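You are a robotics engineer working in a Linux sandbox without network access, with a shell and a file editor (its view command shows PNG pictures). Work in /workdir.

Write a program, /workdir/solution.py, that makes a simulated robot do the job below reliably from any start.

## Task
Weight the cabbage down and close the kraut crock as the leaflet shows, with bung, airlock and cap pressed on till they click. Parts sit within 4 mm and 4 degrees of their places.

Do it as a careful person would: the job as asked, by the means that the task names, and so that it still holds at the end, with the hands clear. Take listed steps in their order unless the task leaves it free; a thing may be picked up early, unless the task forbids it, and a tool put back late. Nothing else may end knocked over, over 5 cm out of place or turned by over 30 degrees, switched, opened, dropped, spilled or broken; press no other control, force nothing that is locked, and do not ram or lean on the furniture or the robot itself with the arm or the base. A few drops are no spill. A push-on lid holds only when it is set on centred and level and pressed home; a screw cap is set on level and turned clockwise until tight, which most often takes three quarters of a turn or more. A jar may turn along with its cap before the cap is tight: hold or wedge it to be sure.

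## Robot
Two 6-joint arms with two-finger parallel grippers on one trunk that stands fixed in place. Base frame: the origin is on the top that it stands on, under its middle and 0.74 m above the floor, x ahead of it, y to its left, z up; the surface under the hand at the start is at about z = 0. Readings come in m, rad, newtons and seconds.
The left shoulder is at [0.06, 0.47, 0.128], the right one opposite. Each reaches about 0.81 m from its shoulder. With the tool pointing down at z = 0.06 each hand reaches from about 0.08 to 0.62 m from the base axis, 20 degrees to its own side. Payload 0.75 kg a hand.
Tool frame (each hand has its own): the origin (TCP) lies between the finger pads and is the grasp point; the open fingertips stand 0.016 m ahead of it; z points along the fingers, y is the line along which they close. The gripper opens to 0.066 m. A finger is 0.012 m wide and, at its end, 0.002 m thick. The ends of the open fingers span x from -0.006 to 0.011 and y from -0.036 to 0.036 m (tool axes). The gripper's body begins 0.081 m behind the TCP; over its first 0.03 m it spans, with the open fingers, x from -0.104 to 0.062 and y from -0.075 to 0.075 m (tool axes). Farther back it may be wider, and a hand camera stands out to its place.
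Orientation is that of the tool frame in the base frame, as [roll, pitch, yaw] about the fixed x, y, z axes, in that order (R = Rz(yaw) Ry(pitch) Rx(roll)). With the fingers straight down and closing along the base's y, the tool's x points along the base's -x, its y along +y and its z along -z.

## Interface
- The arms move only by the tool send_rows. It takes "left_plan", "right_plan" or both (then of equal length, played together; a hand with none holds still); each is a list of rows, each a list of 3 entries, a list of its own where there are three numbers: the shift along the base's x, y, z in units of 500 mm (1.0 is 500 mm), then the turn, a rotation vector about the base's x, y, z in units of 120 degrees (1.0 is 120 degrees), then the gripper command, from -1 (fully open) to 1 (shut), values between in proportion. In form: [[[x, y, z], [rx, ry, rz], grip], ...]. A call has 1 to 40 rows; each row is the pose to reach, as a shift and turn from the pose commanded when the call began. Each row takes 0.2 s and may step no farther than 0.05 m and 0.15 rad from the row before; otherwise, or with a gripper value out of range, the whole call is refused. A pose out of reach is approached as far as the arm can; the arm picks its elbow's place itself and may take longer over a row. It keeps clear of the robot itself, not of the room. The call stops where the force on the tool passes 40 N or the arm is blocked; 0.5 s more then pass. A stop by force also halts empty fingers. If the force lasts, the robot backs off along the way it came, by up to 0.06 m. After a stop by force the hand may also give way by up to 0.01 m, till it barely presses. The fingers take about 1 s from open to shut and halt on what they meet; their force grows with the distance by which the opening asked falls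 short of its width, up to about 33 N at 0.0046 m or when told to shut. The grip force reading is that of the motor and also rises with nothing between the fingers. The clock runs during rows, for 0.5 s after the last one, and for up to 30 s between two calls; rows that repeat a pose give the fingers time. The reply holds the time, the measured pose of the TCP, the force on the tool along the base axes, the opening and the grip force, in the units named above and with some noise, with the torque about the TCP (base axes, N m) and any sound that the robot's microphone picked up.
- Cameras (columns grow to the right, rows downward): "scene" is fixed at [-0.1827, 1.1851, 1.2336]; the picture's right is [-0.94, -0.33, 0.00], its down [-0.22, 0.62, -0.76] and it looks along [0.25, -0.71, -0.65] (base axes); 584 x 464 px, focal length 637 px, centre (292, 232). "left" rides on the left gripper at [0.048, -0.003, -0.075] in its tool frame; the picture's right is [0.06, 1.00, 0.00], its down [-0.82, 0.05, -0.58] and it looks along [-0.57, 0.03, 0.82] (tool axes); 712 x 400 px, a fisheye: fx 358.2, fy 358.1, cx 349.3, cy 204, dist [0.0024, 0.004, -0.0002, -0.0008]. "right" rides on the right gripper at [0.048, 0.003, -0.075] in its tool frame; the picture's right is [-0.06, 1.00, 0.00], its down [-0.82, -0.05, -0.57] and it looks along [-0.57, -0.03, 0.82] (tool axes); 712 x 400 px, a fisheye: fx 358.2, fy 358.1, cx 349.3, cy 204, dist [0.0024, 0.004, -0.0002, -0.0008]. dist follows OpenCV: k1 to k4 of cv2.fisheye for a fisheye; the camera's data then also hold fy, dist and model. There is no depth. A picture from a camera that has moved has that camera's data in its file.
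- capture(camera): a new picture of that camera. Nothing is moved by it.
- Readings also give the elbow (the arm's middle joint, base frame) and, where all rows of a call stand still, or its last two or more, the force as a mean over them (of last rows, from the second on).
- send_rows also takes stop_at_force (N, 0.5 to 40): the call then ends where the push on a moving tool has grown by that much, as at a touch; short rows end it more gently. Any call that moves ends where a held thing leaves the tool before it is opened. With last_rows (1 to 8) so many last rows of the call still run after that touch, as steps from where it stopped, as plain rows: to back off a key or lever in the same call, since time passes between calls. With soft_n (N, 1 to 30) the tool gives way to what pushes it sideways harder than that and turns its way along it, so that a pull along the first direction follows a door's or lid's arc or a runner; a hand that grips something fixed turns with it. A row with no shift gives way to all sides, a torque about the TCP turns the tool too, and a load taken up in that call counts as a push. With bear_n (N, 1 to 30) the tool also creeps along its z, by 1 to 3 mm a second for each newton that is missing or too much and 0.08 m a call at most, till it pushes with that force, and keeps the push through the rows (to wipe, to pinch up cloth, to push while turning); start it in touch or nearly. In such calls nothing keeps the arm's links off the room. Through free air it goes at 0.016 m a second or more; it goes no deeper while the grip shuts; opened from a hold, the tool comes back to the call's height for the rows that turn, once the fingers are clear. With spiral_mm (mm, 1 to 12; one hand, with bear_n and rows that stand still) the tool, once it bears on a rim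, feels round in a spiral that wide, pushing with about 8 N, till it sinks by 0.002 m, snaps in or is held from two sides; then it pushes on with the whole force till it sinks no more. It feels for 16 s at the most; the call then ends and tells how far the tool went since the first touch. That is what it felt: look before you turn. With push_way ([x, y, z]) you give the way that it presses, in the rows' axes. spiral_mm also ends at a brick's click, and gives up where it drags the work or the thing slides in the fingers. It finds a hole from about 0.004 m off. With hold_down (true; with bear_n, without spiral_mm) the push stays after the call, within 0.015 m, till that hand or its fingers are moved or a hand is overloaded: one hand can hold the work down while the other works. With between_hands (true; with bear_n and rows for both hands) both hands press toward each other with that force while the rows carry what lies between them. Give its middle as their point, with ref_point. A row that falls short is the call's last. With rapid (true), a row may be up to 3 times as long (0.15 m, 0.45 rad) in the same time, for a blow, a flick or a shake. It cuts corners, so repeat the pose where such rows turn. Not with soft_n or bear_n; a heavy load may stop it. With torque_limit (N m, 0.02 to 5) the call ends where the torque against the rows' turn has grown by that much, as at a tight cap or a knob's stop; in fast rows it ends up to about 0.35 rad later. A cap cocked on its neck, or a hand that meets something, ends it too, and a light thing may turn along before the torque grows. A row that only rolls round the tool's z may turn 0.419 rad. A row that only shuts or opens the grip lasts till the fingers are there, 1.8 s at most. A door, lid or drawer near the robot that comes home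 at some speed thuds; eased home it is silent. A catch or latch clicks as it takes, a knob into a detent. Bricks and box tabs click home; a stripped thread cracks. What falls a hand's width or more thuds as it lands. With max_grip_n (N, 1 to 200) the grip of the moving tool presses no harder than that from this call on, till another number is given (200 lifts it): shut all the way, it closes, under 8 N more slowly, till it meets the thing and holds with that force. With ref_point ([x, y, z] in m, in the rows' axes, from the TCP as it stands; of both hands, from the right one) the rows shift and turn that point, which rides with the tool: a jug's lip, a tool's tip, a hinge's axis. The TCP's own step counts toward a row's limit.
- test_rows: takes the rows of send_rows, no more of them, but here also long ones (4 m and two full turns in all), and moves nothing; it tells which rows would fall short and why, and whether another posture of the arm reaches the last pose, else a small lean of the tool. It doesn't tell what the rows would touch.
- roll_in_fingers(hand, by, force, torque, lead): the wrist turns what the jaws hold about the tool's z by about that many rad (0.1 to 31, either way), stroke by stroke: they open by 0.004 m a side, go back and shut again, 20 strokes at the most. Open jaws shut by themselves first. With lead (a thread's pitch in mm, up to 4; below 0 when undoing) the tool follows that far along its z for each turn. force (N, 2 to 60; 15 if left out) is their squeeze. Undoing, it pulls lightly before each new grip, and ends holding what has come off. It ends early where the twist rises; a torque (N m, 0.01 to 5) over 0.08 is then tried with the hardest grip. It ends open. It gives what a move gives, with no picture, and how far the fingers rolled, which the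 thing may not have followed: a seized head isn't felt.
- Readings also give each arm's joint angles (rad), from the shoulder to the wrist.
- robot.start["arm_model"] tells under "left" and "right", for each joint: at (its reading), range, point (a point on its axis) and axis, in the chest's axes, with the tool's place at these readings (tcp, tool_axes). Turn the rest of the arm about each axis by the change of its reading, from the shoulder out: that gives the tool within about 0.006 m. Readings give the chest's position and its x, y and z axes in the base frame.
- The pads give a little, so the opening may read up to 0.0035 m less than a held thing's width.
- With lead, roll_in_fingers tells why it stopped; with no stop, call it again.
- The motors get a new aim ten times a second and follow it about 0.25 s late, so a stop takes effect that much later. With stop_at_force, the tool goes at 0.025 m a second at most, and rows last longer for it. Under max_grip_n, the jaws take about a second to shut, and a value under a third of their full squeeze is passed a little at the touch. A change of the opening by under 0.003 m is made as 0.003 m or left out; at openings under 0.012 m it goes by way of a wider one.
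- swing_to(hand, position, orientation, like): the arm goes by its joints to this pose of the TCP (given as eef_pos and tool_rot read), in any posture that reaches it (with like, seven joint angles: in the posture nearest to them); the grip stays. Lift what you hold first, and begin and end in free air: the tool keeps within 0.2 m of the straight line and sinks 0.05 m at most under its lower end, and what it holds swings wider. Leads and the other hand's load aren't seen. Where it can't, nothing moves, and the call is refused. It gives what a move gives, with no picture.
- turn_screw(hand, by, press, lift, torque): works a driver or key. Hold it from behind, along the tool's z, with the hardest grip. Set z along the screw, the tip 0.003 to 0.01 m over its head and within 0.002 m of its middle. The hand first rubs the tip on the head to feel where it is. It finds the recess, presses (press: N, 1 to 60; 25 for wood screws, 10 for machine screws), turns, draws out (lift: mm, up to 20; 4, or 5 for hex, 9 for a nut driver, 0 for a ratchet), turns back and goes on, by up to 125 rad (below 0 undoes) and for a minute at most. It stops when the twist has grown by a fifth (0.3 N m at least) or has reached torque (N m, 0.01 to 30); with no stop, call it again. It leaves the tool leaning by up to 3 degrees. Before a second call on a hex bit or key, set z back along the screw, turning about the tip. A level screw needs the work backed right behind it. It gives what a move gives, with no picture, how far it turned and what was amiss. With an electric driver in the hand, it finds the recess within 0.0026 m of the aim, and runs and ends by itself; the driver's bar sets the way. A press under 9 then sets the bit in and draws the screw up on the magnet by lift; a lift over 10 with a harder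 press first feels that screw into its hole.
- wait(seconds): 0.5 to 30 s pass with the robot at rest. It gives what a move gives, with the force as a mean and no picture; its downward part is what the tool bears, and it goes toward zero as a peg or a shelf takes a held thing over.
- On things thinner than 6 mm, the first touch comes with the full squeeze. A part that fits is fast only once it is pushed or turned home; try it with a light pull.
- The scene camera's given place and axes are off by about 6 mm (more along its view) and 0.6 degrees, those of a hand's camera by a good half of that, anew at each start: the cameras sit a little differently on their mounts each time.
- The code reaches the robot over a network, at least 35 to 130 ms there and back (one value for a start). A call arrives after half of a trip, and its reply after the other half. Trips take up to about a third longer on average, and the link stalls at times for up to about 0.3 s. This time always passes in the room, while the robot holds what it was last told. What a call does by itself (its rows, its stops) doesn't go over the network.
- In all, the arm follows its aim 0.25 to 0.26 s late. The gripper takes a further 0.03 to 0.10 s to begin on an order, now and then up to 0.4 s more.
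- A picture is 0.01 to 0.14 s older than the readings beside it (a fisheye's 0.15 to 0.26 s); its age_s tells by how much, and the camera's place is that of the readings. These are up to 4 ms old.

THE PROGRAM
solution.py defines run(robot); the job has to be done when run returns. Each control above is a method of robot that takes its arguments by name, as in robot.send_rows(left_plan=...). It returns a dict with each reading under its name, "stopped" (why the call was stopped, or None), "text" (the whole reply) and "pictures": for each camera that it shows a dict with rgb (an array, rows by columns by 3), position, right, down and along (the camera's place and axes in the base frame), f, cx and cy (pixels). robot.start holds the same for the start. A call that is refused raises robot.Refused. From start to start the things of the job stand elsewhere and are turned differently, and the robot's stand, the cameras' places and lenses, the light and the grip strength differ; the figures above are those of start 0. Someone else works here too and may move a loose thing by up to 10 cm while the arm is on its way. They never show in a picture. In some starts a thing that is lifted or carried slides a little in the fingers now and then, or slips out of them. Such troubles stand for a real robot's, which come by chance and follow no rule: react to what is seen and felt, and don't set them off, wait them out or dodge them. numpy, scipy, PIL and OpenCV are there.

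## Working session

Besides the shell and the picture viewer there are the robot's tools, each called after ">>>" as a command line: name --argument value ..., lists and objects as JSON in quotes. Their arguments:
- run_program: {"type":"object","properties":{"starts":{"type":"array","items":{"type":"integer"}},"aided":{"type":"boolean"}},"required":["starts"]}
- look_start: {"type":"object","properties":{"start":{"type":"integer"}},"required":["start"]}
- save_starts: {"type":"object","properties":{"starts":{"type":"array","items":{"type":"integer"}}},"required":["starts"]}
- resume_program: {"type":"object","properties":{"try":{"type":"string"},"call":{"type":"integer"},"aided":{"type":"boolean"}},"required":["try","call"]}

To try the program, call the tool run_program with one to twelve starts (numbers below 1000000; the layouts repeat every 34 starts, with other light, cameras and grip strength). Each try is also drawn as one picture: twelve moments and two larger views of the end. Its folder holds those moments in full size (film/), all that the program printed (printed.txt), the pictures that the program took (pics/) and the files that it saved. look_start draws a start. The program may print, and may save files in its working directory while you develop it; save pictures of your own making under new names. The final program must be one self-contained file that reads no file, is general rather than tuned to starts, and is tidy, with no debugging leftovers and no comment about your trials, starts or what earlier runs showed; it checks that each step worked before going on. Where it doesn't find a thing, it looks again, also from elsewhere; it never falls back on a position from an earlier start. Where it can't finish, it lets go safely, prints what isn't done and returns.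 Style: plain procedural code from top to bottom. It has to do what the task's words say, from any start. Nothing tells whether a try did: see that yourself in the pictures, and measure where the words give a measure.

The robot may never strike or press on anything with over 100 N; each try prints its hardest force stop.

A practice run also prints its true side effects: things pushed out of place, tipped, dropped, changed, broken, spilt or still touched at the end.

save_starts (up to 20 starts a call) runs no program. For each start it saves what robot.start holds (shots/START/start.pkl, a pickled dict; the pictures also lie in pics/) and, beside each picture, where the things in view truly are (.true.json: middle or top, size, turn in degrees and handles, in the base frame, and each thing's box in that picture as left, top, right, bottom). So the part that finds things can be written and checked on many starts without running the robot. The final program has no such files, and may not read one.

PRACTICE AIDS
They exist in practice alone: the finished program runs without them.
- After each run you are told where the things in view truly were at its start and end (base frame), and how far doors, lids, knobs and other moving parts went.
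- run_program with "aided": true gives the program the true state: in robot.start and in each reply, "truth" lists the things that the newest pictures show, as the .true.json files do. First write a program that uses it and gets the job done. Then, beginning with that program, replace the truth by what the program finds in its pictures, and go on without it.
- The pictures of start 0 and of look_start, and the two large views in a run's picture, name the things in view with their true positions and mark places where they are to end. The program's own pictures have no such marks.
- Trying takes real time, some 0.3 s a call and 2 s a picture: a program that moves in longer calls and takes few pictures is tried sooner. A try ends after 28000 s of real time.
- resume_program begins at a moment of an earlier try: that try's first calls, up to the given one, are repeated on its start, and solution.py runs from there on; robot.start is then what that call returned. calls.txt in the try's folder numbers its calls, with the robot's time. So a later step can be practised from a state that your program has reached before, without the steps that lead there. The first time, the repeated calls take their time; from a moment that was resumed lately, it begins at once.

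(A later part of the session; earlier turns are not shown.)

```bash
cd /workdir && cat src/10_geometry.py src/20_things.py src/30_hand.py
```

```text
from functools import cache
from types import SimpleNamespace

import cv2
import numpy as np
from scipy.linalg import block_diag
from scipy.spatial import ConvexHull
from scipy.spatial.transform import Rotation

HANDS = ("left", "right")
X, Y, Z = np.eye(3)
DEG = np.pi / 180
inv = np.linalg.inv
norm = np.linalg.norm


# ---------------------------------------------------------------- rigid motions

def turn(axis, angle=1.0):
    """Rotation matrices for the rotation vectors axis * angle."""
    vectors = np.asarray(axis, float) * np.asarray(angle, float)[..., None]
    return Rotation.from_rotvec(vectors.reshape(-1, 3)).as_matrix().reshape(vectors.shape + (3,))


def frame(rotation=np.eye(3), origin=(0, 0, 0)):
    rotation, origin = np.asarray(rotation), np.asarray(origin)
    pose = np.zeros(np.broadcast_shapes(rotation.shape[:-2], origin.shape[:-1]) + (4, 4))
    pose[..., :3, :3], pose[..., :3, 3], pose[..., 3, 3] = rotation, origin, 1
    return pose


def moved(pose, points):
    return points @ np.swapaxes(pose[..., :3, :3], -1, -2) + pose[..., None, :3, 3]


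def shifted(pose, shift):
    return frame(origin=shift) @ pose


def nudged(pose, step):
    """The pose shifted by step[:3] and turned about its own origin by step[3:]."""
    return frame(turn(step[3:]) @ pose[:3, :3], pose[:3, 3] + step[:3])


def step_to(start, goal):
    spin = Rotation.from_matrix(goal[:3, :3] @ start[:3, :3].T).as_rotvec()
    return np.r_[goal[:3, 3] - start[:3, 3], spin]


def twist(axes, point):
    """Turns a step in these axes, about this point, into one about the base frame's origin."""
    return np.block([[axes, np.cross(point, axes.T).T], [np.zeros((3, 3)), axes]])


def unit(vectors):
    return vectors / (norm(vectors, axis=-1, keepdims=True) + 1e-12)


def angle_between(a, b):
    return np.arccos(np.clip(np.sum(unit(a) * unit(b), axis=-1), -1, 1))


def spread(metres, degrees):
    """Covariance of a pose step from standard deviations of its shift and its turn."""
    return np.diag(np.r_[np.ones(3) * metres, np.ones(3) * degrees * DEG] ** 2)


# ---------------------------------------------------------------- arm kinematics

SHOULDER = {"left": frame(origin=(0.06, 0.47, 0.128)), "right": frame(origin=(0.06, -0.47, 0.128))}
UPPER_ARM, FOREARM, HAND_LENGTH = np.array([0.05955, 0, 0.3]), 0.3, 0.1997
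# The wrist stays bent one way, well away from its straight posture.
JOINT_LOW = np.array([-1.9, -1.2, 0.28, -2.6, 0.40, -2.9])
JOINT_HIGH = np.array([1.9, 1.15, 2.85, 2.6, 2.10, 2.9])


def chain(base, joints):
    """Tool pose, joint axes and points on these axes, for one or many sets of joint angles."""
    q = np.moveaxis(np.asarray(joints), -1, 0)
    waist = base[:3, :3] @ turn(Z, q[0])
    forearm = waist @ turn(Y, q[1] + q[2])
    rolled = forearm @ turn(Z, q[3])
    tool = rolled @ turn(Y, q[4]) @ turn(Z, q[5])
    elbow = base[:3, 3] + waist @ turn(Y, q[1]) @ UPPER_ARM
    wrist = elbow + FOREARM * forearm[..., 2]
    shoulder = np.broadcast_to(base[:3, 3], elbow.shape)
    axes = [waist[..., 2], waist[..., 1], waist[..., 1], forearm[..., 2], rolled[..., 1], tool[..., 2]]
    points = [shoulder, shoulder, elbow, wrist, wrist, wrist]
    return frame(tool, wrist + HAND_LENGTH * tool[..., 2]), np.stack(axes, -2), np.stack(points, -2)


def solve_chain(base, pose):
    """Joint angles for tool poses; a pose out of reach gives a straight elbow."""
    pose = inv(base) @ pose
    wrist = pose[..., :3, 3] - HAND_LENGTH * pose[..., :3, 2]
    waist = np.arctan2(wrist[..., 1], wrist[..., 0])
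    reach, upper = norm(wrist, axis=-1), norm(UPPER_ARM)
    bend = np.arccos(np.clip((reach ** 2 - upper ** 2 - FOREARM ** 2) / (2 * upper * FOREARM), -1, 1))
    offset = np.arctan2(UPPER_ARM[0], UPPER_ARM[2])
    shoulder = (np.arccos(wrist[..., 2] / reach) - offset
                - np.arctan2(FOREARM * np.sin(bend), upper + FOREARM * np.cos(bend)))
    rest = turn(Y, -shoulder - bend - offset) @ turn(Z, -waist) @ pose[..., :3, :3]
    return np.stack([waist, shoulder, bend + offset, np.arctan2(rest[..., 1, 2], rest[..., 0, 2]),
                     np.arccos(np.clip(rest[..., 2, 2], -1, 1)),
                     np.arctan2(rest[..., 2, 1], -rest[..., 2, 0])], -1)


def joint_room(joints):
    """Angle left to the nearest joint limit; negative beyond it."""
    room = np.minimum(joints - JOINT_LOW, JOINT_HIGH - joints)
    return np.minimum(room.min(-1), joints[..., 2] - JOINT_LOW[2] - 0.12)


# ---------------------------------------------------------------- solids

def tube(inner, outer, low, high):
    return np.array([inner, outer, low, high])


def hull(points):
    """A convex solid as the planes that bound it."""
    return np.unique(ConvexHull(points).equations.round(6), axis=0)


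def corners(xs, ys, zs):
    return np.array([(x, y, z) for x in xs for y in ys for z in zs])


def distance_to(solid, points):
    """Signed distance of points from a tube or a hull."""
    if solid.ndim == 2:
        return (points @ solid[:, :3].T + solid[:, 3]).max(-1)
    inner, outer, low, high = solid
    radius = np.hypot(points[..., 0], points[..., 1])
    across = np.maximum(radius - outer, inner - radius) if inner else radius - outer
    along = np.maximum(low - points[..., 2], points[..., 2] - high)
    return np.minimum(np.maximum(across, along), 0) + np.hypot(np.maximum(across, 0), np.maximum(along, 0))


def hides(solid, points, eye, margin):
    """Which sight lines from the points to the eye pass through the solid, grown by margin."""
    rays = eye - points + 1e-12
    if solid.ndim == 2:
        rate = rays @ solid[:, :3].T
        meet = (margin - points @ solid[:, :3].T - solid[:, 3]) / rate
        enter, leave = np.where(rate < 0, meet, 0).max(1), np.where(rate > 0, meet, 1).min(1)
        return np.maximum(enter, 0) < np.minimum(leave, 1)
    inner, outer, low, high = solid
    a = np.sum(rays[:, :2] ** 2, 1)
    nearest = -np.sum(rays[:, :2] * points[:, :2], 1) / a
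    miss = np.sum(points[:, :2] ** 2, 1) - a * nearest ** 2
    half, bore = (np.sqrt(np.maximum(max(r, 0) ** 2 - miss, 0) / a)
                  for r in (outer + margin, inner and inner - margin))
    ends = (np.array([[low - margin], [high + margin]]) - points[:, 2]) / rays[:, 2]
    enter = np.maximum(np.maximum(ends.min(0), nearest - half), 0)
    leave = np.minimum(np.minimum(ends.max(0), nearest + half), 1)
    return (enter < leave) & ((enter < nearest - bore) | (leave > nearest + bore))


# ---------------------------------------------------------------- edges: rows of point and tangent

def arc(radius, height, count, centre=(0, 0), start=0, end=2 * np.pi):
    a = start + (end - start) * (np.arange(count) + 0.5) / count
    return np.stack([centre[0] + radius * np.cos(a), centre[1] + radius * np.sin(a), 0 * a + height,
                     -np.sin(a), np.cos(a), 0 * a], 1)


def line(start, end, count):
    start, end = np.array(start, float), np.array(end, float)
    points = start + (end - start) * (np.arange(count)[:, None] + 0.5) / count
    return np.hstack([points, np.tile(unit(end - start), (count, 1))])


def outline(points, count):
    return np.vstack([line(a, b, count) for a, b in zip(points, np.roll(points, -1, axis=0))])


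def flanks(radius, low, high, eye):
    """The two straight edges of an upright cylinder's silhouette."""
    facing = np.arctan2(eye[1], eye[0])
    half = np.arccos(min(radius / np.hypot(eye[0], eye[1]), 1))
    count = int(np.clip((high - low) / 0.0025, 3, 14))
    sides = [radius * np.array([np.cos(a), np.sin(a), 0]) for a in (facing - half, facing + half)]
    return np.vstack([line(side + low * Z, side + high * Z, count) for side in sides])


def horizon(radius, height, eye):
    """The silhouette of a ball."""
    way = eye - height * Z
    ring = arc(radius * np.sqrt(max(1 - radius ** 2 / (way @ way), 0)), radius ** 2 / norm(way), int(14 + 800 * radius))
    rotation = turn(unit(np.cross(Z, way)), angle_between(Z, way))
    return np.hstack([ring[:, :3] @ rotation.T + height * Z, ring[:, 3:] @ rotation.T])


# ---------------------------------------------------------------- what the things look like

def shape(solids, rings=(), cylinders=(), edges=(), balls=(), size=0):
    """Solids give occlusion and clearance; rings, edges and the silhouettes of cylinders and balls show in a picture."""
    edges = np.vstack([np.zeros((0, 6)), *(arc(radius, height, int(14 + 800 * radius)) for radius, height in rings), *edges])
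    return SimpleNamespace(solids=solids, edges=edges, cylinders=cylinders, balls=balls, skin=edges[::3, :3],
                           extent=norm(edges[:, :3], axis=1).max(initial=size))


def box(half_x, half_y, low, high):
    return hull(corners((-half_x, half_x), (-half_y, half_y), (low, high)))


def box_edges(half_x, half_y, low, high):
    top = corners((-half_x, half_x), (-half_y, half_y), (high,))[[0, 1, 3, 2]]
    bottom = top - (high - low) * Z
    return [outline(top, 12), outline(bottom, 12)] + [line(a, b, int(200 * (high - low)) + 1) for a, b in zip(bottom, top)]


def leaflet_shape():
    board = np.array([(-0.21, -0.0965, 0.002), (0.21, -0.0965, 0.002), (0.21, 0.038, 0.265), (-0.21, 0.038, 0.265)])
    return shape([hull(np.vstack([board, board + 0.01 * Y]))], edges=[outline(board, 30)])


def follower_shape():
    holes = [arc(0.0023, 0.007, 6, radius * turn(Z, k * 2 * np.pi / count)[:2, 0])
             for count, radius in ((12, 0.044), (6, 0.025)) for k in range(count)]
    return shape([tube(0, 0.058, 0, 0.007), tube(0, 0.0078, 0, 0.043)],
                 [(0.0573, 0.0072), (0.058, 0.0006), (0.006, 0.043)], [(0.0078, 0.010, 0.039)], holes)


def weight_shape():
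    edges = [outline([(-0.0172, 0.0279, 0.0327), (0.0172, 0.0279, 0.0327),
                      (0.0172, 0.039, 0.0327), (-0.0172, 0.039, 0.0327)], 6)]
    for z in (0.0014, 0.0179):
        edges += [arc(0.0573, z, 36, start=0.045, end=np.pi - 0.045), arc(0.0109, z, 8, start=0.24, end=np.pi - 0.24)]
        edges += [line((side * 0.0109, 0.0026, z), (side * 0.0572, 0.0026, z), 10) for side in (1, -1)]
    rim = 0.0573 * turn(Z, np.linspace(0.045, np.pi - 0.045, 19))[..., 0]
    return shape([hull(np.vstack([rim, rim + 0.0179 * Z])), hull(corners((-0.0172, 0.0172), (0.0279, 0.039), (0, 0.0327)))],
                 edges=edges)


def fingers_shape(width):
    edges = []
    for side in (1, -1):
        near, far, back, outer, outer_back = (
            (x, side * (width / 2 + y), z) for x, y, z in ((0.0095, 0, 0.0161), (-0.0016, 0, 0.0163), (-0.016, 0.0034, -0.03),
                                                           (0.0108, 0.0053, 0.0056), (0.0162, 0.0154, -0.02)))
        edges += [line(near, far, 8)[1:-1], line(far, back, 16)[1:], line(outer, outer_back, 16)[1:]]
    return shape([], edges=edges)


SHAPES = {
    "crock": shape([tube(0, 0.0702, 0.003, 0.0667), tube(0.0625, 0.0702, 0.003, 0.1218),
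                    tube(0.0625, 0.078, 0.1158, 0.1218), tube(0.075, 0.078, 0.1158, 0.1315)],
                   [(0.078, 0.131), (0.075, 0.1317), (0.0625, 0.1218), (0.0625, 0.0667), (0.0779, 0.1158)]
                   + [(0.0702, z) for z in (0.0215, 0.025, 0.0953, 0.0988)], [(0.0702, 0.01, 0.11)]),
    "follower": follower_shape(),
    "weight": weight_shape(),
    "gasket": shape([tube(0.0632, 0.0725, 0, 0.0038)], [(r, z) for r in (0.0632, 0.0725) for z in (0, 0.0038)]),
    "lid": shape([tube(0.0121, 0.0718, 0.0063, 0.0126), tube(0.0121, 0.0205, 0.002, 0.0365)],
                 [(0.072, 0.0126), (0.0718, 0.0063), (0.0206, 0.036), (0.0141, 0.0365), (0.0121, 0.0073)],
                 [(0.0205, 0.017, 0.033)]),
    "bung": shape([tube(0.0067, 0.0159, 0.014, 0.0278), tube(0.0067, 0.0117, 0, 0.0278)],
                  [(0.0159, 0.0278), (0.0159, 0.014), (0.0067, 0.0278), (0.0104, 0)],
                  [(0.0159, 0.015, 0.027), (0.0117, 0.004, 0.012)]),
    "airlock": shape([tube(0, 0.0175, 0.027, 0.082), tube(0, 0.0046, 0.002, 0.082)],
                     [(0.0175, 0.082), (0.0177, 0.027), (0.0035, 0), (0.0175, 0.0512), (0.0175, 0.0531)],
                     [(0.0175, 0.03, 0.08), (0.0046, 0.006, 0.024)]),
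    "float": shape([tube(0, 0.0109, 0, 0.0328)], [(0.0105, 0.0327), (0.0109, 0)], [(0.0109, 0.002, 0.03)]),
    "cap": shape([tube(0, 0.0209, 0, 0.012)], [(0.021, 0.012), (0.0209, 0)], [(0.0209, 0.002, 0.01)]),
    "block": shape([box(0.06, 0.03, 0, 0.03)], edges=box_edges(0.06, 0.03, 0, 0.03)),
    "rest": shape([box(0.08, 0.0435, 0, 0.005), box(0.08, 0.039, 0, 0.0158)], edges=box_edges(0.08, 0.0435, 0, 0.005)[:2]
                  + [line((-0.078, y, 0.0158), (0.078, y, 0.0158), 14) for y in (-0.038, -0.032, 0.032, 0.038)]),
    "salt box": shape([box(0.065, 0.055, 0, 0.11), box(0.069, 0.059, 0.102, 0.11)],
                      edges=box_edges(0.065, 0.055, 0, 0.102)[1:] + box_edges(0.069, 0.059, 0.102, 0.11)[:2]),
    "tamper": shape([tube(0, 0.04, 0, 0.08), tube(0, 0.0155, 0, 0.25), tube(0, 0.02, 0.215, 0.25)], [(0.04, 0.002)],
                    [(0.04, 0.005, 0.04), (0.04, 0.04, 0.065), (0.0158, 0.1, 0.15), (0.0158, 0.15, 0.205)],
                    balls=[(0.022, 0.231)], size=0.253),
    "cabbage": shape([hull(0.07 * Z + (0.079, 0.079, 0.07) * Rotation.create_group("I").apply(unit(X + 0.3 * Y + 0.1 * Z)))],
                     balls=[(0.0725, 0.068)], size=0.14),
    "leaflet": leaflet_shape(),
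    "trunk": shape([tube(0, 0.05, 0, 0.12), hull(np.vstack([corners((-0.03, 0.03), (-0.03, 0.03), (0.1,)),
                                                            corners((-0.2, -0.1), (-0.03, 0.03), (0.6,))]))], [(0.2, 0.6)]),
    "arm base": shape([tube(0, 0.115, 0, 0.025), tube(0, 0.09, 0, 0.15)], [(0.09, 0.15)]),
}

CROCK_HEIGHT = 0.135
# Parts that are open at their foot, with the radius of their wall.
CUPS = {"float": 0.0098, "cap": 0.0197}
# Parts whose outline is much the same when turned over, with the height of their body's middle.
MIDDLES = {"float": 0.0164, "cap": 0.006, "airlock": 0.0545}

# Where a part is pinched: its width there, the points in its frame (best first), and how far up the pads these may lie.
HOLDS = {"follower": (0.0156, [(0, 0, 0.030)], (0.012,)),
         "weight": (0.012, [(0, 0.0335, 0.027)], (0.006, 0.004)),
         "gasket": (0.0093, [(0, 0.0678, 0.0035)], (0.0055, 0.0025, 0.0018, 0.001)),
         "lid": (0.041, [(0, 0, 0.027)], (0.010, 0.006)),
         "bung": (0.032, [(0, 0, 0.022), (0, 0, 0.018)], (0.006, 0.004)),
         "airlock": (0.035, [(0, 0, z) for z in (0.055, 0.046, 0.038, 0.064, 0.073)], (0.011, 0.007)),
         "float": (0.022, [(0, 0, 0.028)], (0.005,)),
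         "cap": (0.042, [(0, 0, 0.008)], (0.005, 0.003))}


# ---------------------------------------------------------------- the robot's own shape

OPEN = 0.066
MOUNT = {"left": frame(turn((-0.49023, -0.46170, 1.45984)), (0.04822, -0.00281, -0.07504)),
         "right": frame(turn((-0.46881, -0.49813, 1.57469)), (0.04797, 0.00305, -0.07359))}
# Sections of a finger from its tip back: z, least and greatest x, inner and outer face.
FINGER = np.array([[0.0163, -0.0016, 0.0095, 0.0000, 0.0020],
                   [0.0110, -0.0034, 0.0104, 0.0004, 0.0039],
                   [0.0056, -0.0053, 0.0113, 0.0008, 0.0058],
                   [-0.0050, -0.0090, 0.0135, 0.0016, 0.0105],
                   [-0.0125, -0.0115, 0.0152, 0.0022, 0.0137],
                   [-0.0200, -0.0140, 0.0170, 0.0027, 0.0170],
                   [-0.0350, -0.0195, 0.0250, 0.0038, 0.0235],
                   [-0.0500, -0.0270, 0.0320, 0.0050, 0.0270],
                   [-0.0700, -0.0240, 0.0240, 0.0060, 0.0270]])
# Balls (x, y, z, radius) that cover the rail, the two camera housings and the wrist.
PALM = np.array([(0, y, -0.088, 0.024) for y in np.linspace(-0.06, 0.06, 7)]
                + [(0.048, 0, -0.078, 0.015), (0.03, 0, -0.085, 0.012), (-0.055, 0, -0.122, 0.018),
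                   (-0.092, -0.01, -0.11, 0.029), (-0.092, 0.01, -0.11, 0.029),
                   (-0.01, 0, -0.125, 0.036), (-0.005, 0, -0.16, 0.04), (0, 0, -0.2, 0.042)])


def finger_corners(width, side):
    return np.array([(x, side * (width / 2 + y), z)
                     for z, *section in FINGER for x in section[:2] for y in section[2:]])


@cache
def finger_solids(width):
    return [hull(finger_corners(width, side)) for side in (1, -1)]


def arm_balls(hand, joints):
    """Centres and radii of balls that cover the arm and the hand, without the fingers."""
    tool, _, points = chain(base(hand), joints)
    shoulder, elbow, wrist = (points[..., [k], :] for k in (1, 2, 3))
    along = np.linspace(0.15, 1, 6)[:, None]
    centres = [moved(tool, PALM[:, :3]), shoulder + (elbow - shoulder) * along, wrist + (elbow - wrist) * along]
    return np.concatenate(centres, -2), np.r_[PALM[:, 3], [0.04] * 12]


def other(hand):
    return HANDS[1 - HANDS.index(hand)]


# ---------------------------------------------------------------- what is known, and how well
# The arms' joint offsets, the cameras' mounts and the things' poses are unknowns of one
# least-squares problem, which takes in every sighting of a thing in a hand's picture.

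world = SimpleNamespace()


def unknown(prior, **more):
    """Six more unknowns with this prior covariance."""
    first = len(world.covariance)
    world.covariance = block_diag(world.covariance, prior)
    world.unknowns.append(SimpleNamespace(value=np.zeros(6), weight=inv(prior), slot=slice(first, first + 6), **more))
    return world.unknowns[-1]


def site(anchor, prior, holder=None):
    """An uncertain pose near the anchor, in the base frame or in the holder's tool frame."""
    return unknown(prior, anchor=anchor, holder=holder)


def local_error(read):
    """What the joint offsets leave unexplained near one posture."""
    return unknown(np.diag(np.square([0.0005, 0.0006, 0.0006, 0.0015, 0.0015, 0.0015])), near=read)


def begin(robot):
    vars(world).update(robot=robot, arms={}, things={}, sightings=[], unknowns=[], covariance=np.zeros((0, 0)),
                       headroom=0.25, margin=0.006, clicks=0, lost={}, placed=[], studied=False)
    for hand in HANDS:
        world.arms[hand] = SimpleNamespace(
            offsets=unknown(np.diag((np.array([0.7, 0.7, 0.7, 2.5, 2.5, 2.5]) * DEG) ** 2)),
            base=site(SHOULDER[hand], spread(0.004, 0.7)), mount=site(MOUNT[hand], spread(0.0025, 0.25), hand),
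            local=local_error(np.zeros(6)), opening=OPEN, load=None, mishaps=np.zeros((0, 6)))
        add_thing(hand + " arm's base", "arm base", frame(origin=SHOULDER[hand][:3, 3] * (1, 1, 0)))
    add_thing("trunk", "trunk", frame())
    take_readings(robot.start)


def take_readings(reply):
    world.clicks += any(sound in str(reply.get("heard")) for sound in ("snap", "click"))
    for hand, arm in world.arms.items():
        rotation = Rotation.from_euler("xyz", reply[hand + "_tool_rot"]).as_matrix()
        arm.read = solve_chain(SHOULDER[hand], frame(rotation, reply[hand + "_eef_pos"]))
        arm.width, arm.squeeze = reply[hand + "_width"], reply[hand + "_grasp_force"]
        arm.force = np.array(reply[hand + "_contact_force"])


def add_thing(name, kind, pose, prior=spread(0.01, 5)):
    world.things[name] = SimpleNamespace(name=name, kind=kind, shape=SHAPES[kind], site=site(pose, prior))
    return world.things[name]


def resite(thing, pose, prior):
    """Start afresh on where a thing stands; what earlier sightings taught about the arms is kept."""
    thing.site = site(pose, prior)


def joints(hand, arms=None):
    """The true joint angles: the readings corrected by the calibration."""
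    arm = (arms or world.arms)[hand]
    return arm.read + arm.offsets.value + arm.local.value


def own_pose(place):
    return nudged(place.anchor, place.value)


def base(hand):
    return own_pose(world.arms[hand].base)


def tool_at(hand, posture):
    return chain(base(hand), posture)[0]


def joints_for(hand, pose):
    return solve_chain(base(hand), pose)


def tool(hand, arms=None):
    return tool_at(hand, joints(hand, arms))


def pose_of(thing, arms=None):
    return (tool(thing.site.holder, arms) if thing.site.holder else np.eye(4)) @ own_pose(thing.site)


def locate(place, arms):
    """A site's pose in the base frame, and how it moves with each unknown."""
    slopes, parent = np.zeros((6, len(world.covariance))), np.eye(4)
    if place.holder:
        arm = arms[place.holder]
        parent, axes, points = chain(base(place.holder), joints(place.holder, arms))
        slopes[:, arm.base.slot] = twist(np.eye(3), points[0])
        slopes[:, arm.offsets.slot] = slopes[:, arm.local.slot] = np.hstack([np.cross(points, axes), axes]).T
    pose = parent @ own_pose(place)
    slopes[:, place.slot] = twist(parent[:3, :3], pose[:3, 3])
    return pose, slopes


def seen_from(hand, place, arms):
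    """A site's pose in a camera's frame, and how it moves with each unknown."""
    camera, camera_slopes = locate(arms[hand].mount, arms)
    pose, slopes = locate(place, arms)
    return inv(camera) @ pose, inv(twist(camera[:3, :3], pose[:3, 3])) @ (slopes - camera_slopes)


def residual(sighting):
    """By how many standard deviations a sighting differs from what is known, and the slopes of that."""
    pose, slopes = seen_from(sighting.hand, sighting.site, sighting.arms)
    return sighting.target - sighting.root @ step_to(sighting.pose, pose), sighting.root @ slopes


def correct(step):
    for block in world.unknowns:
        block.value = block.value + step[block.slot]


def take_in(sighting):
    """One Kalman step for a new sighting."""
    miss, slopes = residual(sighting)
    gain = world.covariance @ slopes.T @ inv(slopes @ world.covariance @ slopes.T + np.eye(6))
    world.covariance = world.covariance - gain @ (slopes @ world.covariance)
    world.sightings.append(sighting)
    correct(gain @ miss)


def calibrate():
    """A Gauss-Newton step on all unknowns; sightings that disagree with the rest lose their weight."""
    if world.sightings:
        misses, slopes = map(np.array, zip(*map(residual, world.sightings)))
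        trust = 1 / np.sqrt(1 + np.sum(misses ** 2, 1, keepdims=True) / 16)
        misses, slopes = np.concatenate(trust * misses), np.concatenate(trust[..., None] * slopes)
        prior = block_diag(*(block.weight for block in world.unknowns))
        world.covariance = inv(prior + slopes.T @ slopes)
        correct(world.covariance @ (slopes.T @ misses - prior @ np.concatenate([block.value for block in world.unknowns])))
```

```bash
cd /workdir && cat src/35_vision.py src/40_motion.py
```

```text
# ---------------------------------------------------------------- pictures

DICE = np.random.default_rng(0)


def arms_now():
    return {hand: SimpleNamespace(**vars(arm)) for hand, arm in world.arms.items()}


def develop(hand, shot):
    """A picture with its edge maps and with the state of both arms."""
    for arm in world.arms.values():
        if np.abs(arm.read - arm.local.near).max() > 0.15:
            arm.local = local_error(arm.read)
    image = cv2.GaussianBlur(shot["rgb"].astype(np.float32), (0, 0), 0.7)
    image += 0.6 * (image - image.mean(2, keepdims=True))
    across, down = (cv2.Sobel(image, -1, *order, scale=0.125) for order in ((1, 0), (0, 1)))
    xx, xy, yy = (np.sum(a * b, 2) for a, b in ((across, across), (across, down), (down, down)))
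    steep = [np.sqrt(np.abs(xx * c * c + 2 * xy * c * s + yy * s * s))
             for c, s in turn(Z, np.arange(8) * np.pi / 8)[:, :2, 0].astype(np.float32)]
    clear = [np.maximum(steep[k] - steep[k - 4], 0) for k in range(8)]
    edginess = np.array([255 * cv2.GaussianBlur(edge / (edge + 10), (0, 0), 1) for edge in clear]).astype(np.uint8)
    return SimpleNamespace(hand=hand, rgb=shot["rgb"], image=image, edginess=edginess, dist=shot["dist"],
                           focal=np.array([shot["f"], shot["fy"]]), centre=np.array([shot["cx"], shot["cy"]]),
                           arms=arms_now())


def look(hand):
    return develop(hand, world.robot.capture(camera=hand)["pictures"][hand])


def camera_of(picture):
    return locate(picture.arms[picture.hand].mount, picture.arms)[0]


def project(picture, points):
    """Pixels of points in the camera's frame."""
    radius = np.hypot(points[..., 0], points[..., 1]) + 1e-12
    angle = np.arctan2(radius, points[..., 2])
    bent = angle * np.polyval([*picture.dist[::-1], 1], angle ** 2)
    return points[..., :2] * (bent / radius)[..., None] * picture.focal + picture.centre


def sample(image, pixels):
    flat = pixels.reshape(len(pixels), -1, 2).astype(np.float32)
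    values = cv2.remap(image, flat[..., 0], flat[..., 1], cv2.INTER_LINEAR, borderMode=cv2.BORDER_REPLICATE)
    return values.reshape(pixels.shape[:-1] + image.shape[2:])


def in_view(picture, points, apart_from=None):
    """Which points (camera's frame) lie in the picture, hidden neither by the robot nor by another opaque thing."""
    pixels = project(picture, points)
    free = np.all((pixels > 3) & (pixels < np.array(picture.rgb.shape[1::-1]) - 4), 1)
    camera = camera_of(picture)
    points, eye = moved(camera, points), camera[:3, 3]
    ways, ranges = unit(points - eye), norm(points - eye, axis=1)

    def passing(centre, radius):
        along = np.clip(ways @ (centre - eye), 0, ranges)
        return free & (along * (along - 2 * ways @ (centre - eye)) + np.sum((centre - eye) ** 2) < radius ** 2)

    bodies = [(tool(hand, picture.arms), finger_solids(round(arm.width, 3)), 0.1, 0.002)
              for hand, arm in picture.arms.items() if apart_from is None or apart_from.kind != "fingers"]
    bodies += [(pose_of(thing, picture.arms), thing.shape.solids, thing.shape.extent + 0.01, 0.001)
               for thing in world.things.values() if thing is not apart_from and thing.kind != "airlock"]
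    for pose, solids, extent, margin in bodies:
        near = passing(pose[:3, 3], extent)
        local = moved(inv(pose), np.vstack([points[near], eye]))
        for solid in solids if near.any() else ():
            if distance_to(solid, local[-1]) > margin:
                free[near] &= ~hides(solid, local[:-1], local[-1], margin)
    for centre, radius in zip(*arm_balls(other(picture.hand), joints(other(picture.hand), picture.arms))):
        free &= ~passing(centre, radius)
    return free


# ---------------------------------------------------------------- fitting a shape's edges to a picture

def facing_edges(form, pose):
    """The edges that a shape shows at this pose in the camera's frame."""
    eye = inv(pose)[:3, 3]
    edges = np.vstack([form.edges] + [flanks(*cylinder, eye) for cylinder in form.cylinders])
    for solid in form.solids:
        edges = edges[~hides(solid, edges[:, :3], eye, -0.0005)]
    return np.vstack([edges] + [horizon(*ball, eye) for ball in form.balls])


def drawn(picture, edges, pose):
    """Pixels and normals of edge points, and how far these shift along the normals with a step of the pose."""
    points = moved(pose, edges[:, :3])
    pixels = project(picture, points)
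    rates = (project(picture, points[:, None] + 1e-6 * np.eye(3)) - pixels[:, None]) / 1e-6
    tangents = unit(np.einsum("nk,nkp->np", edges[:, 3:] @ pose[:3, :3].T, rates))
    normals = tangents[:, ::-1] * (1, -1)
    rates = np.einsum("nkp,np->nk", rates, normals)
    return pixels, normals, np.hstack([rates, np.cross(points - pose[:3, 3], rates)])


def find_edges(picture, pixels, normals, reach):
    """Distance along each normal to the likeliest edge of the picture, and a weight for its clearness."""
    steps = np.arange(-reach - 1, reach + 1.1, 0.5)
    probes = pixels[:, None] + normals[:, None] * steps[:, None]
    aside = normals[:, None, ::-1] * (1, -1)
    before, on, after = (sample(picture.image, probes + k * aside) for k in (-1, 0, 1))
    profile = (before + on + after) / 3
    steep = norm(profile[:, 2:] - profile[:, :-2], axis=2)
    clear = np.maximum(steep - norm(after - before, axis=2)[:, 1:-1] / 2, 0)[:, 1:-1]
    peaks = (steep[:, 1:-1] >= steep[:, 2:]) & (steep[:, 1:-1] > steep[:, :-2])
    best = np.argmax(peaks * np.sqrt(clear) * np.exp(-(steps[2:-2] / reach) ** 2), 1)
    each = np.arange(len(pixels))
    a, b, c = (steep[each, best + k] for k in range(3))
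    strength = (peaks * clear)[each, best]
    return (steps[2:-2][best] + np.clip(0.25 * (a - c) / np.minimum(a - 2 * b + c, -1e-6), -0.3, 0.3),
            strength ** 2 / (strength ** 2 + 7 ** 2))


def likely_poses(picture, edges, expected, covariance):
    """The poses within the uncertainty at which most edges agree, the best one first."""
    pixels, _, slopes = drawn(picture, edges, expected)
    middle = edges[:, :3].mean(0, keepdims=True)
    point = moved(expected, middle)
    centre = project(picture, point)[0]
    rates = (project(picture, point + 1e-6 * np.eye(3)) - centre).T / 1e-6
    rates = np.hstack([rates, np.cross(point - expected[:3, 3], rates)])
    scatter = rates @ covariance @ rates.T
    gain = covariance @ rates.T @ inv(scatter)
    reach = int(min(3.5 * np.sqrt(np.linalg.eigvalsh(scatter)[-1]) + 3, 150))
    shifts = np.stack(np.meshgrid(*[np.arange(-reach, reach + 1)] * 2), -1)
    penalty = 0.004 * np.sum(shifts @ inv(scatter + np.eye(2)) * shifts, -1, dtype=np.float32)

    def placed(step, shift):
        for _ in range(3):
            step = step + gain @ (centre + shift - project(picture, moved(nudged(expected, step), middle))[0])
        return nudged(expected, step)

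    # Shifts across the picture are searched in full; size and turn are sampled.
    rest = covariance - gain @ rates @ covariance
    count = int(min(3 * np.mean(np.sum(slopes @ rest * slopes, 1)), 40))
    edginess, scored = np.pad(picture.edginess, ((0, 0), (reach, reach), (reach, reach))), []
    for step in [np.zeros(6), *DICE.multivariate_normal(np.zeros(6), 1.5 * rest, count, check_valid="ignore")]:
        pixels, normals, _ = drawn(picture, edges, placed(step, 0))
        pixels = np.clip(np.round(pixels).astype(int), 0, np.array(picture.rgb.shape[1::-1]) - 1)
        ways = np.round(np.arctan2(normals[:, 1], normals[:, 0]) * 8 / np.pi).astype(int) % 8
        patches = [edginess[way, v:v + 2 * reach + 1, u:u + 2 * reach + 1] for (u, v), way in zip(pixels, ways)]
        score = np.mean(patches, 0, dtype=np.float32) / 255 - penalty
        scored.append((score.max(), placed(step, shifts.reshape(-1, 2)[score.argmax()])))
    return [pose for _, pose in sorted(scored, key=lambda pair: -pair[0])]


def shown_edges(picture, thing, pose):
    """The thing's edges that the picture should show, and their share of all that face the camera."""
    facing = facing_edges(thing.shape, pose)
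    edges = facing[in_view(picture, moved(pose, facing[:, :3]), thing)]
    return edges, len(edges) / max(len(facing), 1) * (len(edges) > 12)


def refine(picture, thing, pose, expected, covariance):
    """Draw a pose onto the picture's edges; gives a sighting."""
    weight = inv(covariance)
    for reach in (4, 3, 2, 1.5, 1.5):
        if reach in (4, 2):
            edges, share = shown_edges(picture, thing, pose)
            if share < 0.15:
                return None
        pixels, normals, slopes = drawn(picture, edges, pose)
        gaps, clearness = find_edges(picture, pixels, normals, reach)
        step = np.zeros(6)
        for width in reach * np.array([1, 0.6, 0.4, 0.3]):
            trust = clearness / (1 + ((gaps - slopes @ step) / width) ** 2) / (0.4 * reach) ** 2
            step = np.linalg.solve(weight + slopes.T * trust @ slopes,
                                   slopes.T @ (trust * gaps) - weight @ step_to(expected, pose))
        start, pose = pose, nudged(pose, step)
    # Blur and glare make things look a little larger or smaller, and rounded edges move with the light.
    size = norm(pixels - pixels.mean(0), axis=1).mean()
    depth = np.r_[pose[:3, 3] * 0.2 / size, 0, 0, 0]
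    rows = np.linalg.qr(np.sqrt(trust)[:, None] * np.column_stack([slopes, gaps]), mode="r")[:6]
    blur = rows[:, :6] @ (np.outer(depth, depth) + spread(0.00015, 10 / size)) @ rows[:, :6].T
    rows = np.linalg.solve(np.linalg.cholesky(np.eye(6) + blur), rows)
    surprise = step_to(expected, pose)
    return SimpleNamespace(hand=picture.hand, arms=picture.arms, site=thing.site, pose=start,
                           root=rows[:, :6], target=rows[:, 6], found=pose, pixels=pixels, share=share,
                           quality=np.mean(clearness * np.exp(-((gaps - slopes @ step) / 0.9) ** 2)),
                           surprise=surprise @ weight @ surprise)


def fit(picture, thing, expected, covariance):
    """The best fit of a thing near its expected pose; None if too little of it is in view."""
    edges, share = shown_edges(picture, thing, expected)
    if share < 0.15:
        return None
    fits = [refine(picture, thing, pose, expected, covariance)
            for pose in likely_poses(picture, edges, expected, covariance)[:3]]
    return max(filter(None, fits), key=lambda sighting: sighting.quality, default=None)


def sight(picture, thing):
    """Fit a thing where the present knowledge expects it."""
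    expected, slopes = seen_from(picture.hand, thing.site, picture.arms)
    return fit(picture, thing, expected, slopes @ world.covariance @ slopes.T + spread(0.0005, 0.5))


def accept(sighting):
    """Take a convincing sighting into the calibration."""
    good = sighting is not None and sighting.quality > 0.33 and sighting.surprise < 40
    if good:
        take_in(sighting)
    return good


def rehearse(thing, pictures):
    """How well the thing at its present site fits each picture, and where; what is known stays as it was."""
    kept, covariance, values = len(world.sightings), world.covariance, [block.value for block in world.unknowns]
    sightings = (sight(picture, thing) for picture in pictures)
    qualities = np.array([sighting.quality if accept(sighting) else 0.2 for sighting in sightings])
    pose, world.sightings, world.covariance = own_pose(thing.site), world.sightings[:kept], covariance
    for block, value in zip(world.unknowns, values):
        block.value = value
    return qualities, pose


def observe(hand, *wanted):
    """Take a picture and fit the wanted things and other parts near by; gives those that were seen."""
    picture = look(hand)
    eye = camera_of(picture)[:3, 3]
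    others = [thing for thing in world.things.values() if thing.kind in ("crock", *HOLDS)
              and not any(thing is first for first in wanted) and norm(pose_of(thing)[:3, 3] - eye) < 0.4]
    seen = []
    for thing in [*wanted, *others]:
        sighting = sight(picture, thing)
        if sighting and sighting.share > (0.15 if any(thing is first for first in wanted) else 0.5) and accept(sighting):
            seen.append(thing.name)
    calibrate()
    return seen


# ---------------------------------------------------------------- clearance

def room_around(points, radii=0, skip=()):
    """Distance of balls from the table, from its surroundings and from every thing that is not in a hand."""
    room = np.minimum(points - (-0.2, -0.69, 0), (0.74, 0.72, 1) - points).min(-1)
    for thing in world.things.values():
        if not thing.site.holder and not any(thing is skipped for skipped in skip):
            pose = pose_of(thing)
            local = (points - pose[:3, 3]) @ pose[:3, :3]
            near = np.sum(local ** 2, -1) < (thing.shape.extent + 0.09) ** 2
            for solid in thing.shape.solids:
                room[near] = np.minimum(room[near], distance_to(solid, local[near]))
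    return room - radii


def finger_points(width):
    return np.vstack([finger_corners(width, 1), finger_corners(width, -1)])


def arm_room(hand, postures, skip=()):
    """Room around the arm and the palm: from things, and from its own upper arm and base."""
    centres, radii = arm_balls(hand, postures)
    palm, upper_arm = centres[..., :len(PALM), :], centres[..., None, len(PALM):len(PALM) + 6, :]
    own = np.minimum(norm(palm[..., None, :] - upper_arm, axis=-1).min(-1) - 0.04,
                     distance_to(tube(0, 0.113, -0.13, 0.045), palm - SHOULDER[hand][:3, 3])) - PALM[:, 3]
    outer = np.r_[:len(PALM), len(PALM) + 3:len(radii)]
    return np.minimum(room_around(centres[..., outer, :], radii[outer], skip).min(-1), own.min(-1))


def load_points(hand):
    load = world.arms[hand].load
    return moved(own_pose(load.site), load.shape.skin) if load else np.zeros((1, 3))


def room_between_arms(hand, postures, other_posture):
    def balls(side, posture):
        centres, radii = arm_balls(side, posture)
        ends = np.vstack([corners((0,), (-0.03, 0.03), (0, -0.04)), load_points(side)[::4]])
        return (np.concatenate([centres, moved(tool_at(side, posture), ends)], -2),
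                np.r_[radii, 0.02, 0.032, 0.02, 0.032, [0.01] * (len(ends) - 4)])

    (mine, radii), (theirs, their_radii) = balls(hand, postures), balls(other(hand), other_posture)
    return (norm(mine[..., None, :] - theirs, axis=-1) - radii[:, None] - their_radii).min((-1, -2))


def rooms(hand, postures, avoid=()):
    """Per posture, the room around the arm, the fingers and the load, from the other arm, and over things not yet found."""
    tools = tool_at(hand, postures)
    fingers, load, palm = (moved(tools, points) for points in (finger_points(world.arms[hand].width), load_points(hand), PALM[:, :3]))
    between = np.min([room_between_arms(hand, postures, posture) for posture in avoid or [joints(other(hand))]], 0)
    heights = np.concatenate([fingers[..., 2], load[..., 2], palm[..., 2] - PALM[:, 3]], -1)
    return np.stack([arm_room(hand, postures), room_around(fingers).min(-1), room_around(load).min(-1),
                     between - 0.02, heights.min(-1) - world.headroom], -1)


# ---------------------------------------------------------------- moving

# Per joint: the sag per metre of lever, the lag that friction causes and its growth with the sag, and the give per newton metre.
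SAG = np.array([0, 0.038, 0.028, 0.075, 0.032, 0])
PLAY = np.array([0.0024, 0, 0.0041, 0.0019, 0.0028, 0.0024])
DRAG = np.array([0, 0.7, 0.33, 0.19, 0, 0])
GIVE = np.array([0, 0.0022, 0.0022, 0.01, 0.006, 0])
REST = np.array([0, -0.45, 1.5, 0, 1.9, 0])


class Trouble(Exception):
    """A step that did not work out."""


def lever(hand, read, along):
    """How far a point on the tool's axis rises with each joint."""
    tool_pose, axes, points = chain(SHOULDER[hand], read)
    return np.cross(axes, tool_pose[:3, 3] + along * tool_pose[:3, 2] - points)[:, 2]


def send(hand, aims):
    """Play joint aims, one to a row, with rows in between where the step is too long."""
    arm, aims = world.arms[hand], list(aims)
    while aims:
        aim, rows = arm.aim, []
        start = last = chain(SHOULDER[hand], aim)[0]
        while aims and len(rows) < 40 and (not rows or norm(rows[-1][1]) < 1.3):
            pose = chain(SHOULDER[hand], aims[0])[0]
            stride, step = step_to(last, pose), step_to(start, pose)
            if norm(stride[:3]) > 0.048 or norm(stride[3:]) > 0.145:
                aims.insert(0, (aim + aims[0]) / 2)
            else:
                aim, last = aims.pop(0), pose
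                rows.append([(step[:3] / 0.5).tolist(), (step[3:] / (120 * DEG)).tolist(), 1 - 2 * arm.opening / OPEN])
        reply = world.robot.send_rows(**{hand + "_plan": rows})
        arm.aim = aim
        take_readings(reply)
        if reply["stopped"] or "out of reach" in reply["text"]:
            resume(hand)
            raise Trouble(f"the {hand} arm was stopped: {reply['stopped'] or 'out of reach'}")


def resume(hand):
    """Command the arm to where it stands, so that its aim is known again."""
    arm = world.arms[hand]
    arm.aim, arm.lead, arm.bias = arm.read + SAG * lever(hand, arm.read, -0.1), np.zeros(6), np.zeros(6)
    pose = chain(SHOULDER[hand], arm.aim)[0]
    take_readings(world.robot.swing_to(hand=hand, position=pose[:3, 3].tolist(),
                                       orientation=Rotation.from_matrix(pose[:3, :3]).as_euler("xyz").tolist()))


def follow(hand, postures, push=None):
    """Move through true postures, aiming beyond them by what sag, friction and a downward push take."""
    arm, aims, start = world.arms[hand], [], joints(hand)
    error, lead, last = start - arm.read, arm.lead, start
    for posture in postures:
        sag = SAG * lever(hand, posture - error, -0.1)
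        play = PLAY + DRAG * np.abs(sag)
        lead = lead + (np.sign(posture - last) * play - lead) * np.minimum(np.abs(posture - last) / 0.002, 1)
        aims.append(posture - error + sag + lead + arm.bias - (push or 0) * GIVE * lever(hand, posture - error, 0.01))
        last = posture
    send(hand, aims + aims[-1:])
    if push is None:
        # A joint that moved lags by its friction; what else is off goes into the bias.
        lag = arm.aim - arm.read - sag - arm.bias
        held = np.abs(joints(hand) - start) < 0.003
        lead = np.where(held, np.clip(lag, -play, play), lead)
        arm.bias = np.clip(arm.bias + 0.15 * (lag - lead), -0.015, 0.015)
    arm.lead = lead


def eased(count):
    share = np.arange(1, count + 1)[:, None] / count
    return share ** 2 * (3 - 2 * share)


def row_count(steps, pace):
    return int(1.5 * max(norm(steps[..., :3], axis=-1).max() / pace, norm(steps[..., 3:], axis=-1).max() / 0.125)) + 1


def glide(hand, goal, pace=0.012, push=None):
    """Move the tool in a straight line; pace is in metres a row."""
    start = tool(hand)
    step = step_to(start, goal)
    postures = joints_for(hand, np.array([nudged(start, part) for part in step * eased(row_count(step, pace))]))
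    if joint_room(postures).min() < min(joint_room(joints(hand)), 0) - 0.1:
        raise Trouble(f"the {hand} arm can't go straight there")
    follow(hand, postures, push)


def settle(hand, goal, tolerance=0.001):
    """Bring the tool to rest at the goal."""
    for _ in range(5):
        miss = step_to(tool(hand), goal)
        if norm(miss[:3] * (1, 1, 0.5)) < tolerance and norm(miss[3:]) < 12 * tolerance:
            break
        glide(hand, goal)


def leg_is_free(hand, start, end, tight_ends=(0, -1)):
    """A joint move is free if it keeps a good distance, or near a tight end at least that end's."""
    count = int(np.abs((end - start) * (0.6, 0.6, 0.5, 0.25, 0.25, 0.12)).sum() / 0.012) + 3
    postures = np.linspace(start, end, count)
    room, tips = rooms(hand, postures), tool_at(hand, postures)[:, :3, 3]
    needed = [room[k] - 0.003 + 0.15 * norm(tips - tips[k], axis=1)[:, None] for k in tight_ends]
    return bool(np.all(room > np.minimum(np.min(needed, 0), 0.025)))


def exits(hand, posture):
    """Postures one free leg away: upward, back along the fingers, or with the arm drawn in."""
    pose = tool_at(hand, posture)
    inward = unit((base(hand)[:3, 3] - pose[:3, 3]) * (1, 1, 0))
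    shifts = [up * Z + back * inward for up in (0.04, 0.1, 0.17, 0.25) for back in (0, 0.06, 0.13, -0.06)]
    shifts += [up * Z - back * pose[:3, 2] for up in (0, 0.03) for back in (0.02, 0.05)] + [0.02 * Z]
    found = [joints_for(hand, shifted(pose, shift)) for shift in shifts]
    found += [posture + (0, -a, b, 0, 0, 0) for a in (0.2, 0.45, 0.7) for b in (-0.3, 0, 0.3)]
    return [q for q in found if joint_room(q) > -0.05 and leg_is_free(hand, posture, q, tight_ends=(0,))]


def route(hand, goal):
    """Corners of a free joint path to the goal, grown from both ends toward the open; None if there is none."""
    head, tail = [joints(hand)], [goal]
    if leg_is_free(hand, head[0], goal):
        return head + tail
    for _ in range(3):
        firsts, lasts = [head[-1]] + exits(hand, head[-1]), [tail[0]] + exits(hand, tail[0])
        for a, b in sorted(((a, b) for a in firsts for b in lasts),
                           key=lambda pair: norm(np.diff([head[-1], *pair, tail[0]], axis=0)[:, :3], axis=1).sum()):
            if leg_is_free(hand, a, b):
                path = head + [a, b] + tail
                return [q for k, q in enumerate(path) if k == 0 or norm(q - path[k - 1]) > 1e-6]
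        head.append(firsts[np.minimum(rooms(hand, np.array(firsts)), 0.15).sum(1).argmax()])
        tail.insert(0, lasts[np.minimum(rooms(hand, np.array(lasts)), 0.15).sum(1).argmax()])
    return None


def sweep(hand, path):
    """Move along a joint path, easing in and out at each corner."""
    postures = []
    for start, end in zip(path, path[1:]):
        poses = tool_at(hand, np.linspace(start, end, 9))
        steps = np.array([step_to(a, b) for a, b in zip(poses, poses[1:])]) * 8
        postures += list(start + (end - start) * eased(row_count(steps, 0.025 if world.arms[hand].load else 0.038)))
    follow(hand, postures + postures[-1:])


def is_at_rest(hand):
    return np.abs(joints(hand) - REST).max() < 0.1


def travel(hand, goal):
    """Move to a posture; if need be, the other arm makes way."""
    path = route(hand, goal)
    if not path and not is_at_rest(other(hand)):
        retreat = route(other(hand), REST)
        if retreat:
            sweep(other(hand), retreat)
            path = route(hand, goal)
    if not path:
        raise Trouble(f"the {hand} arm finds no free way")
    sweep(hand, path)


def rest(hand):
    if not is_at_rest(hand):
        travel(hand, REST)


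def grip(hand, opening):
    """Set the fingers' opening and give them time to get there."""
    arm = world.arms[hand]
    arm.opening = opening
    send(hand, [arm.aim] * 4)
```

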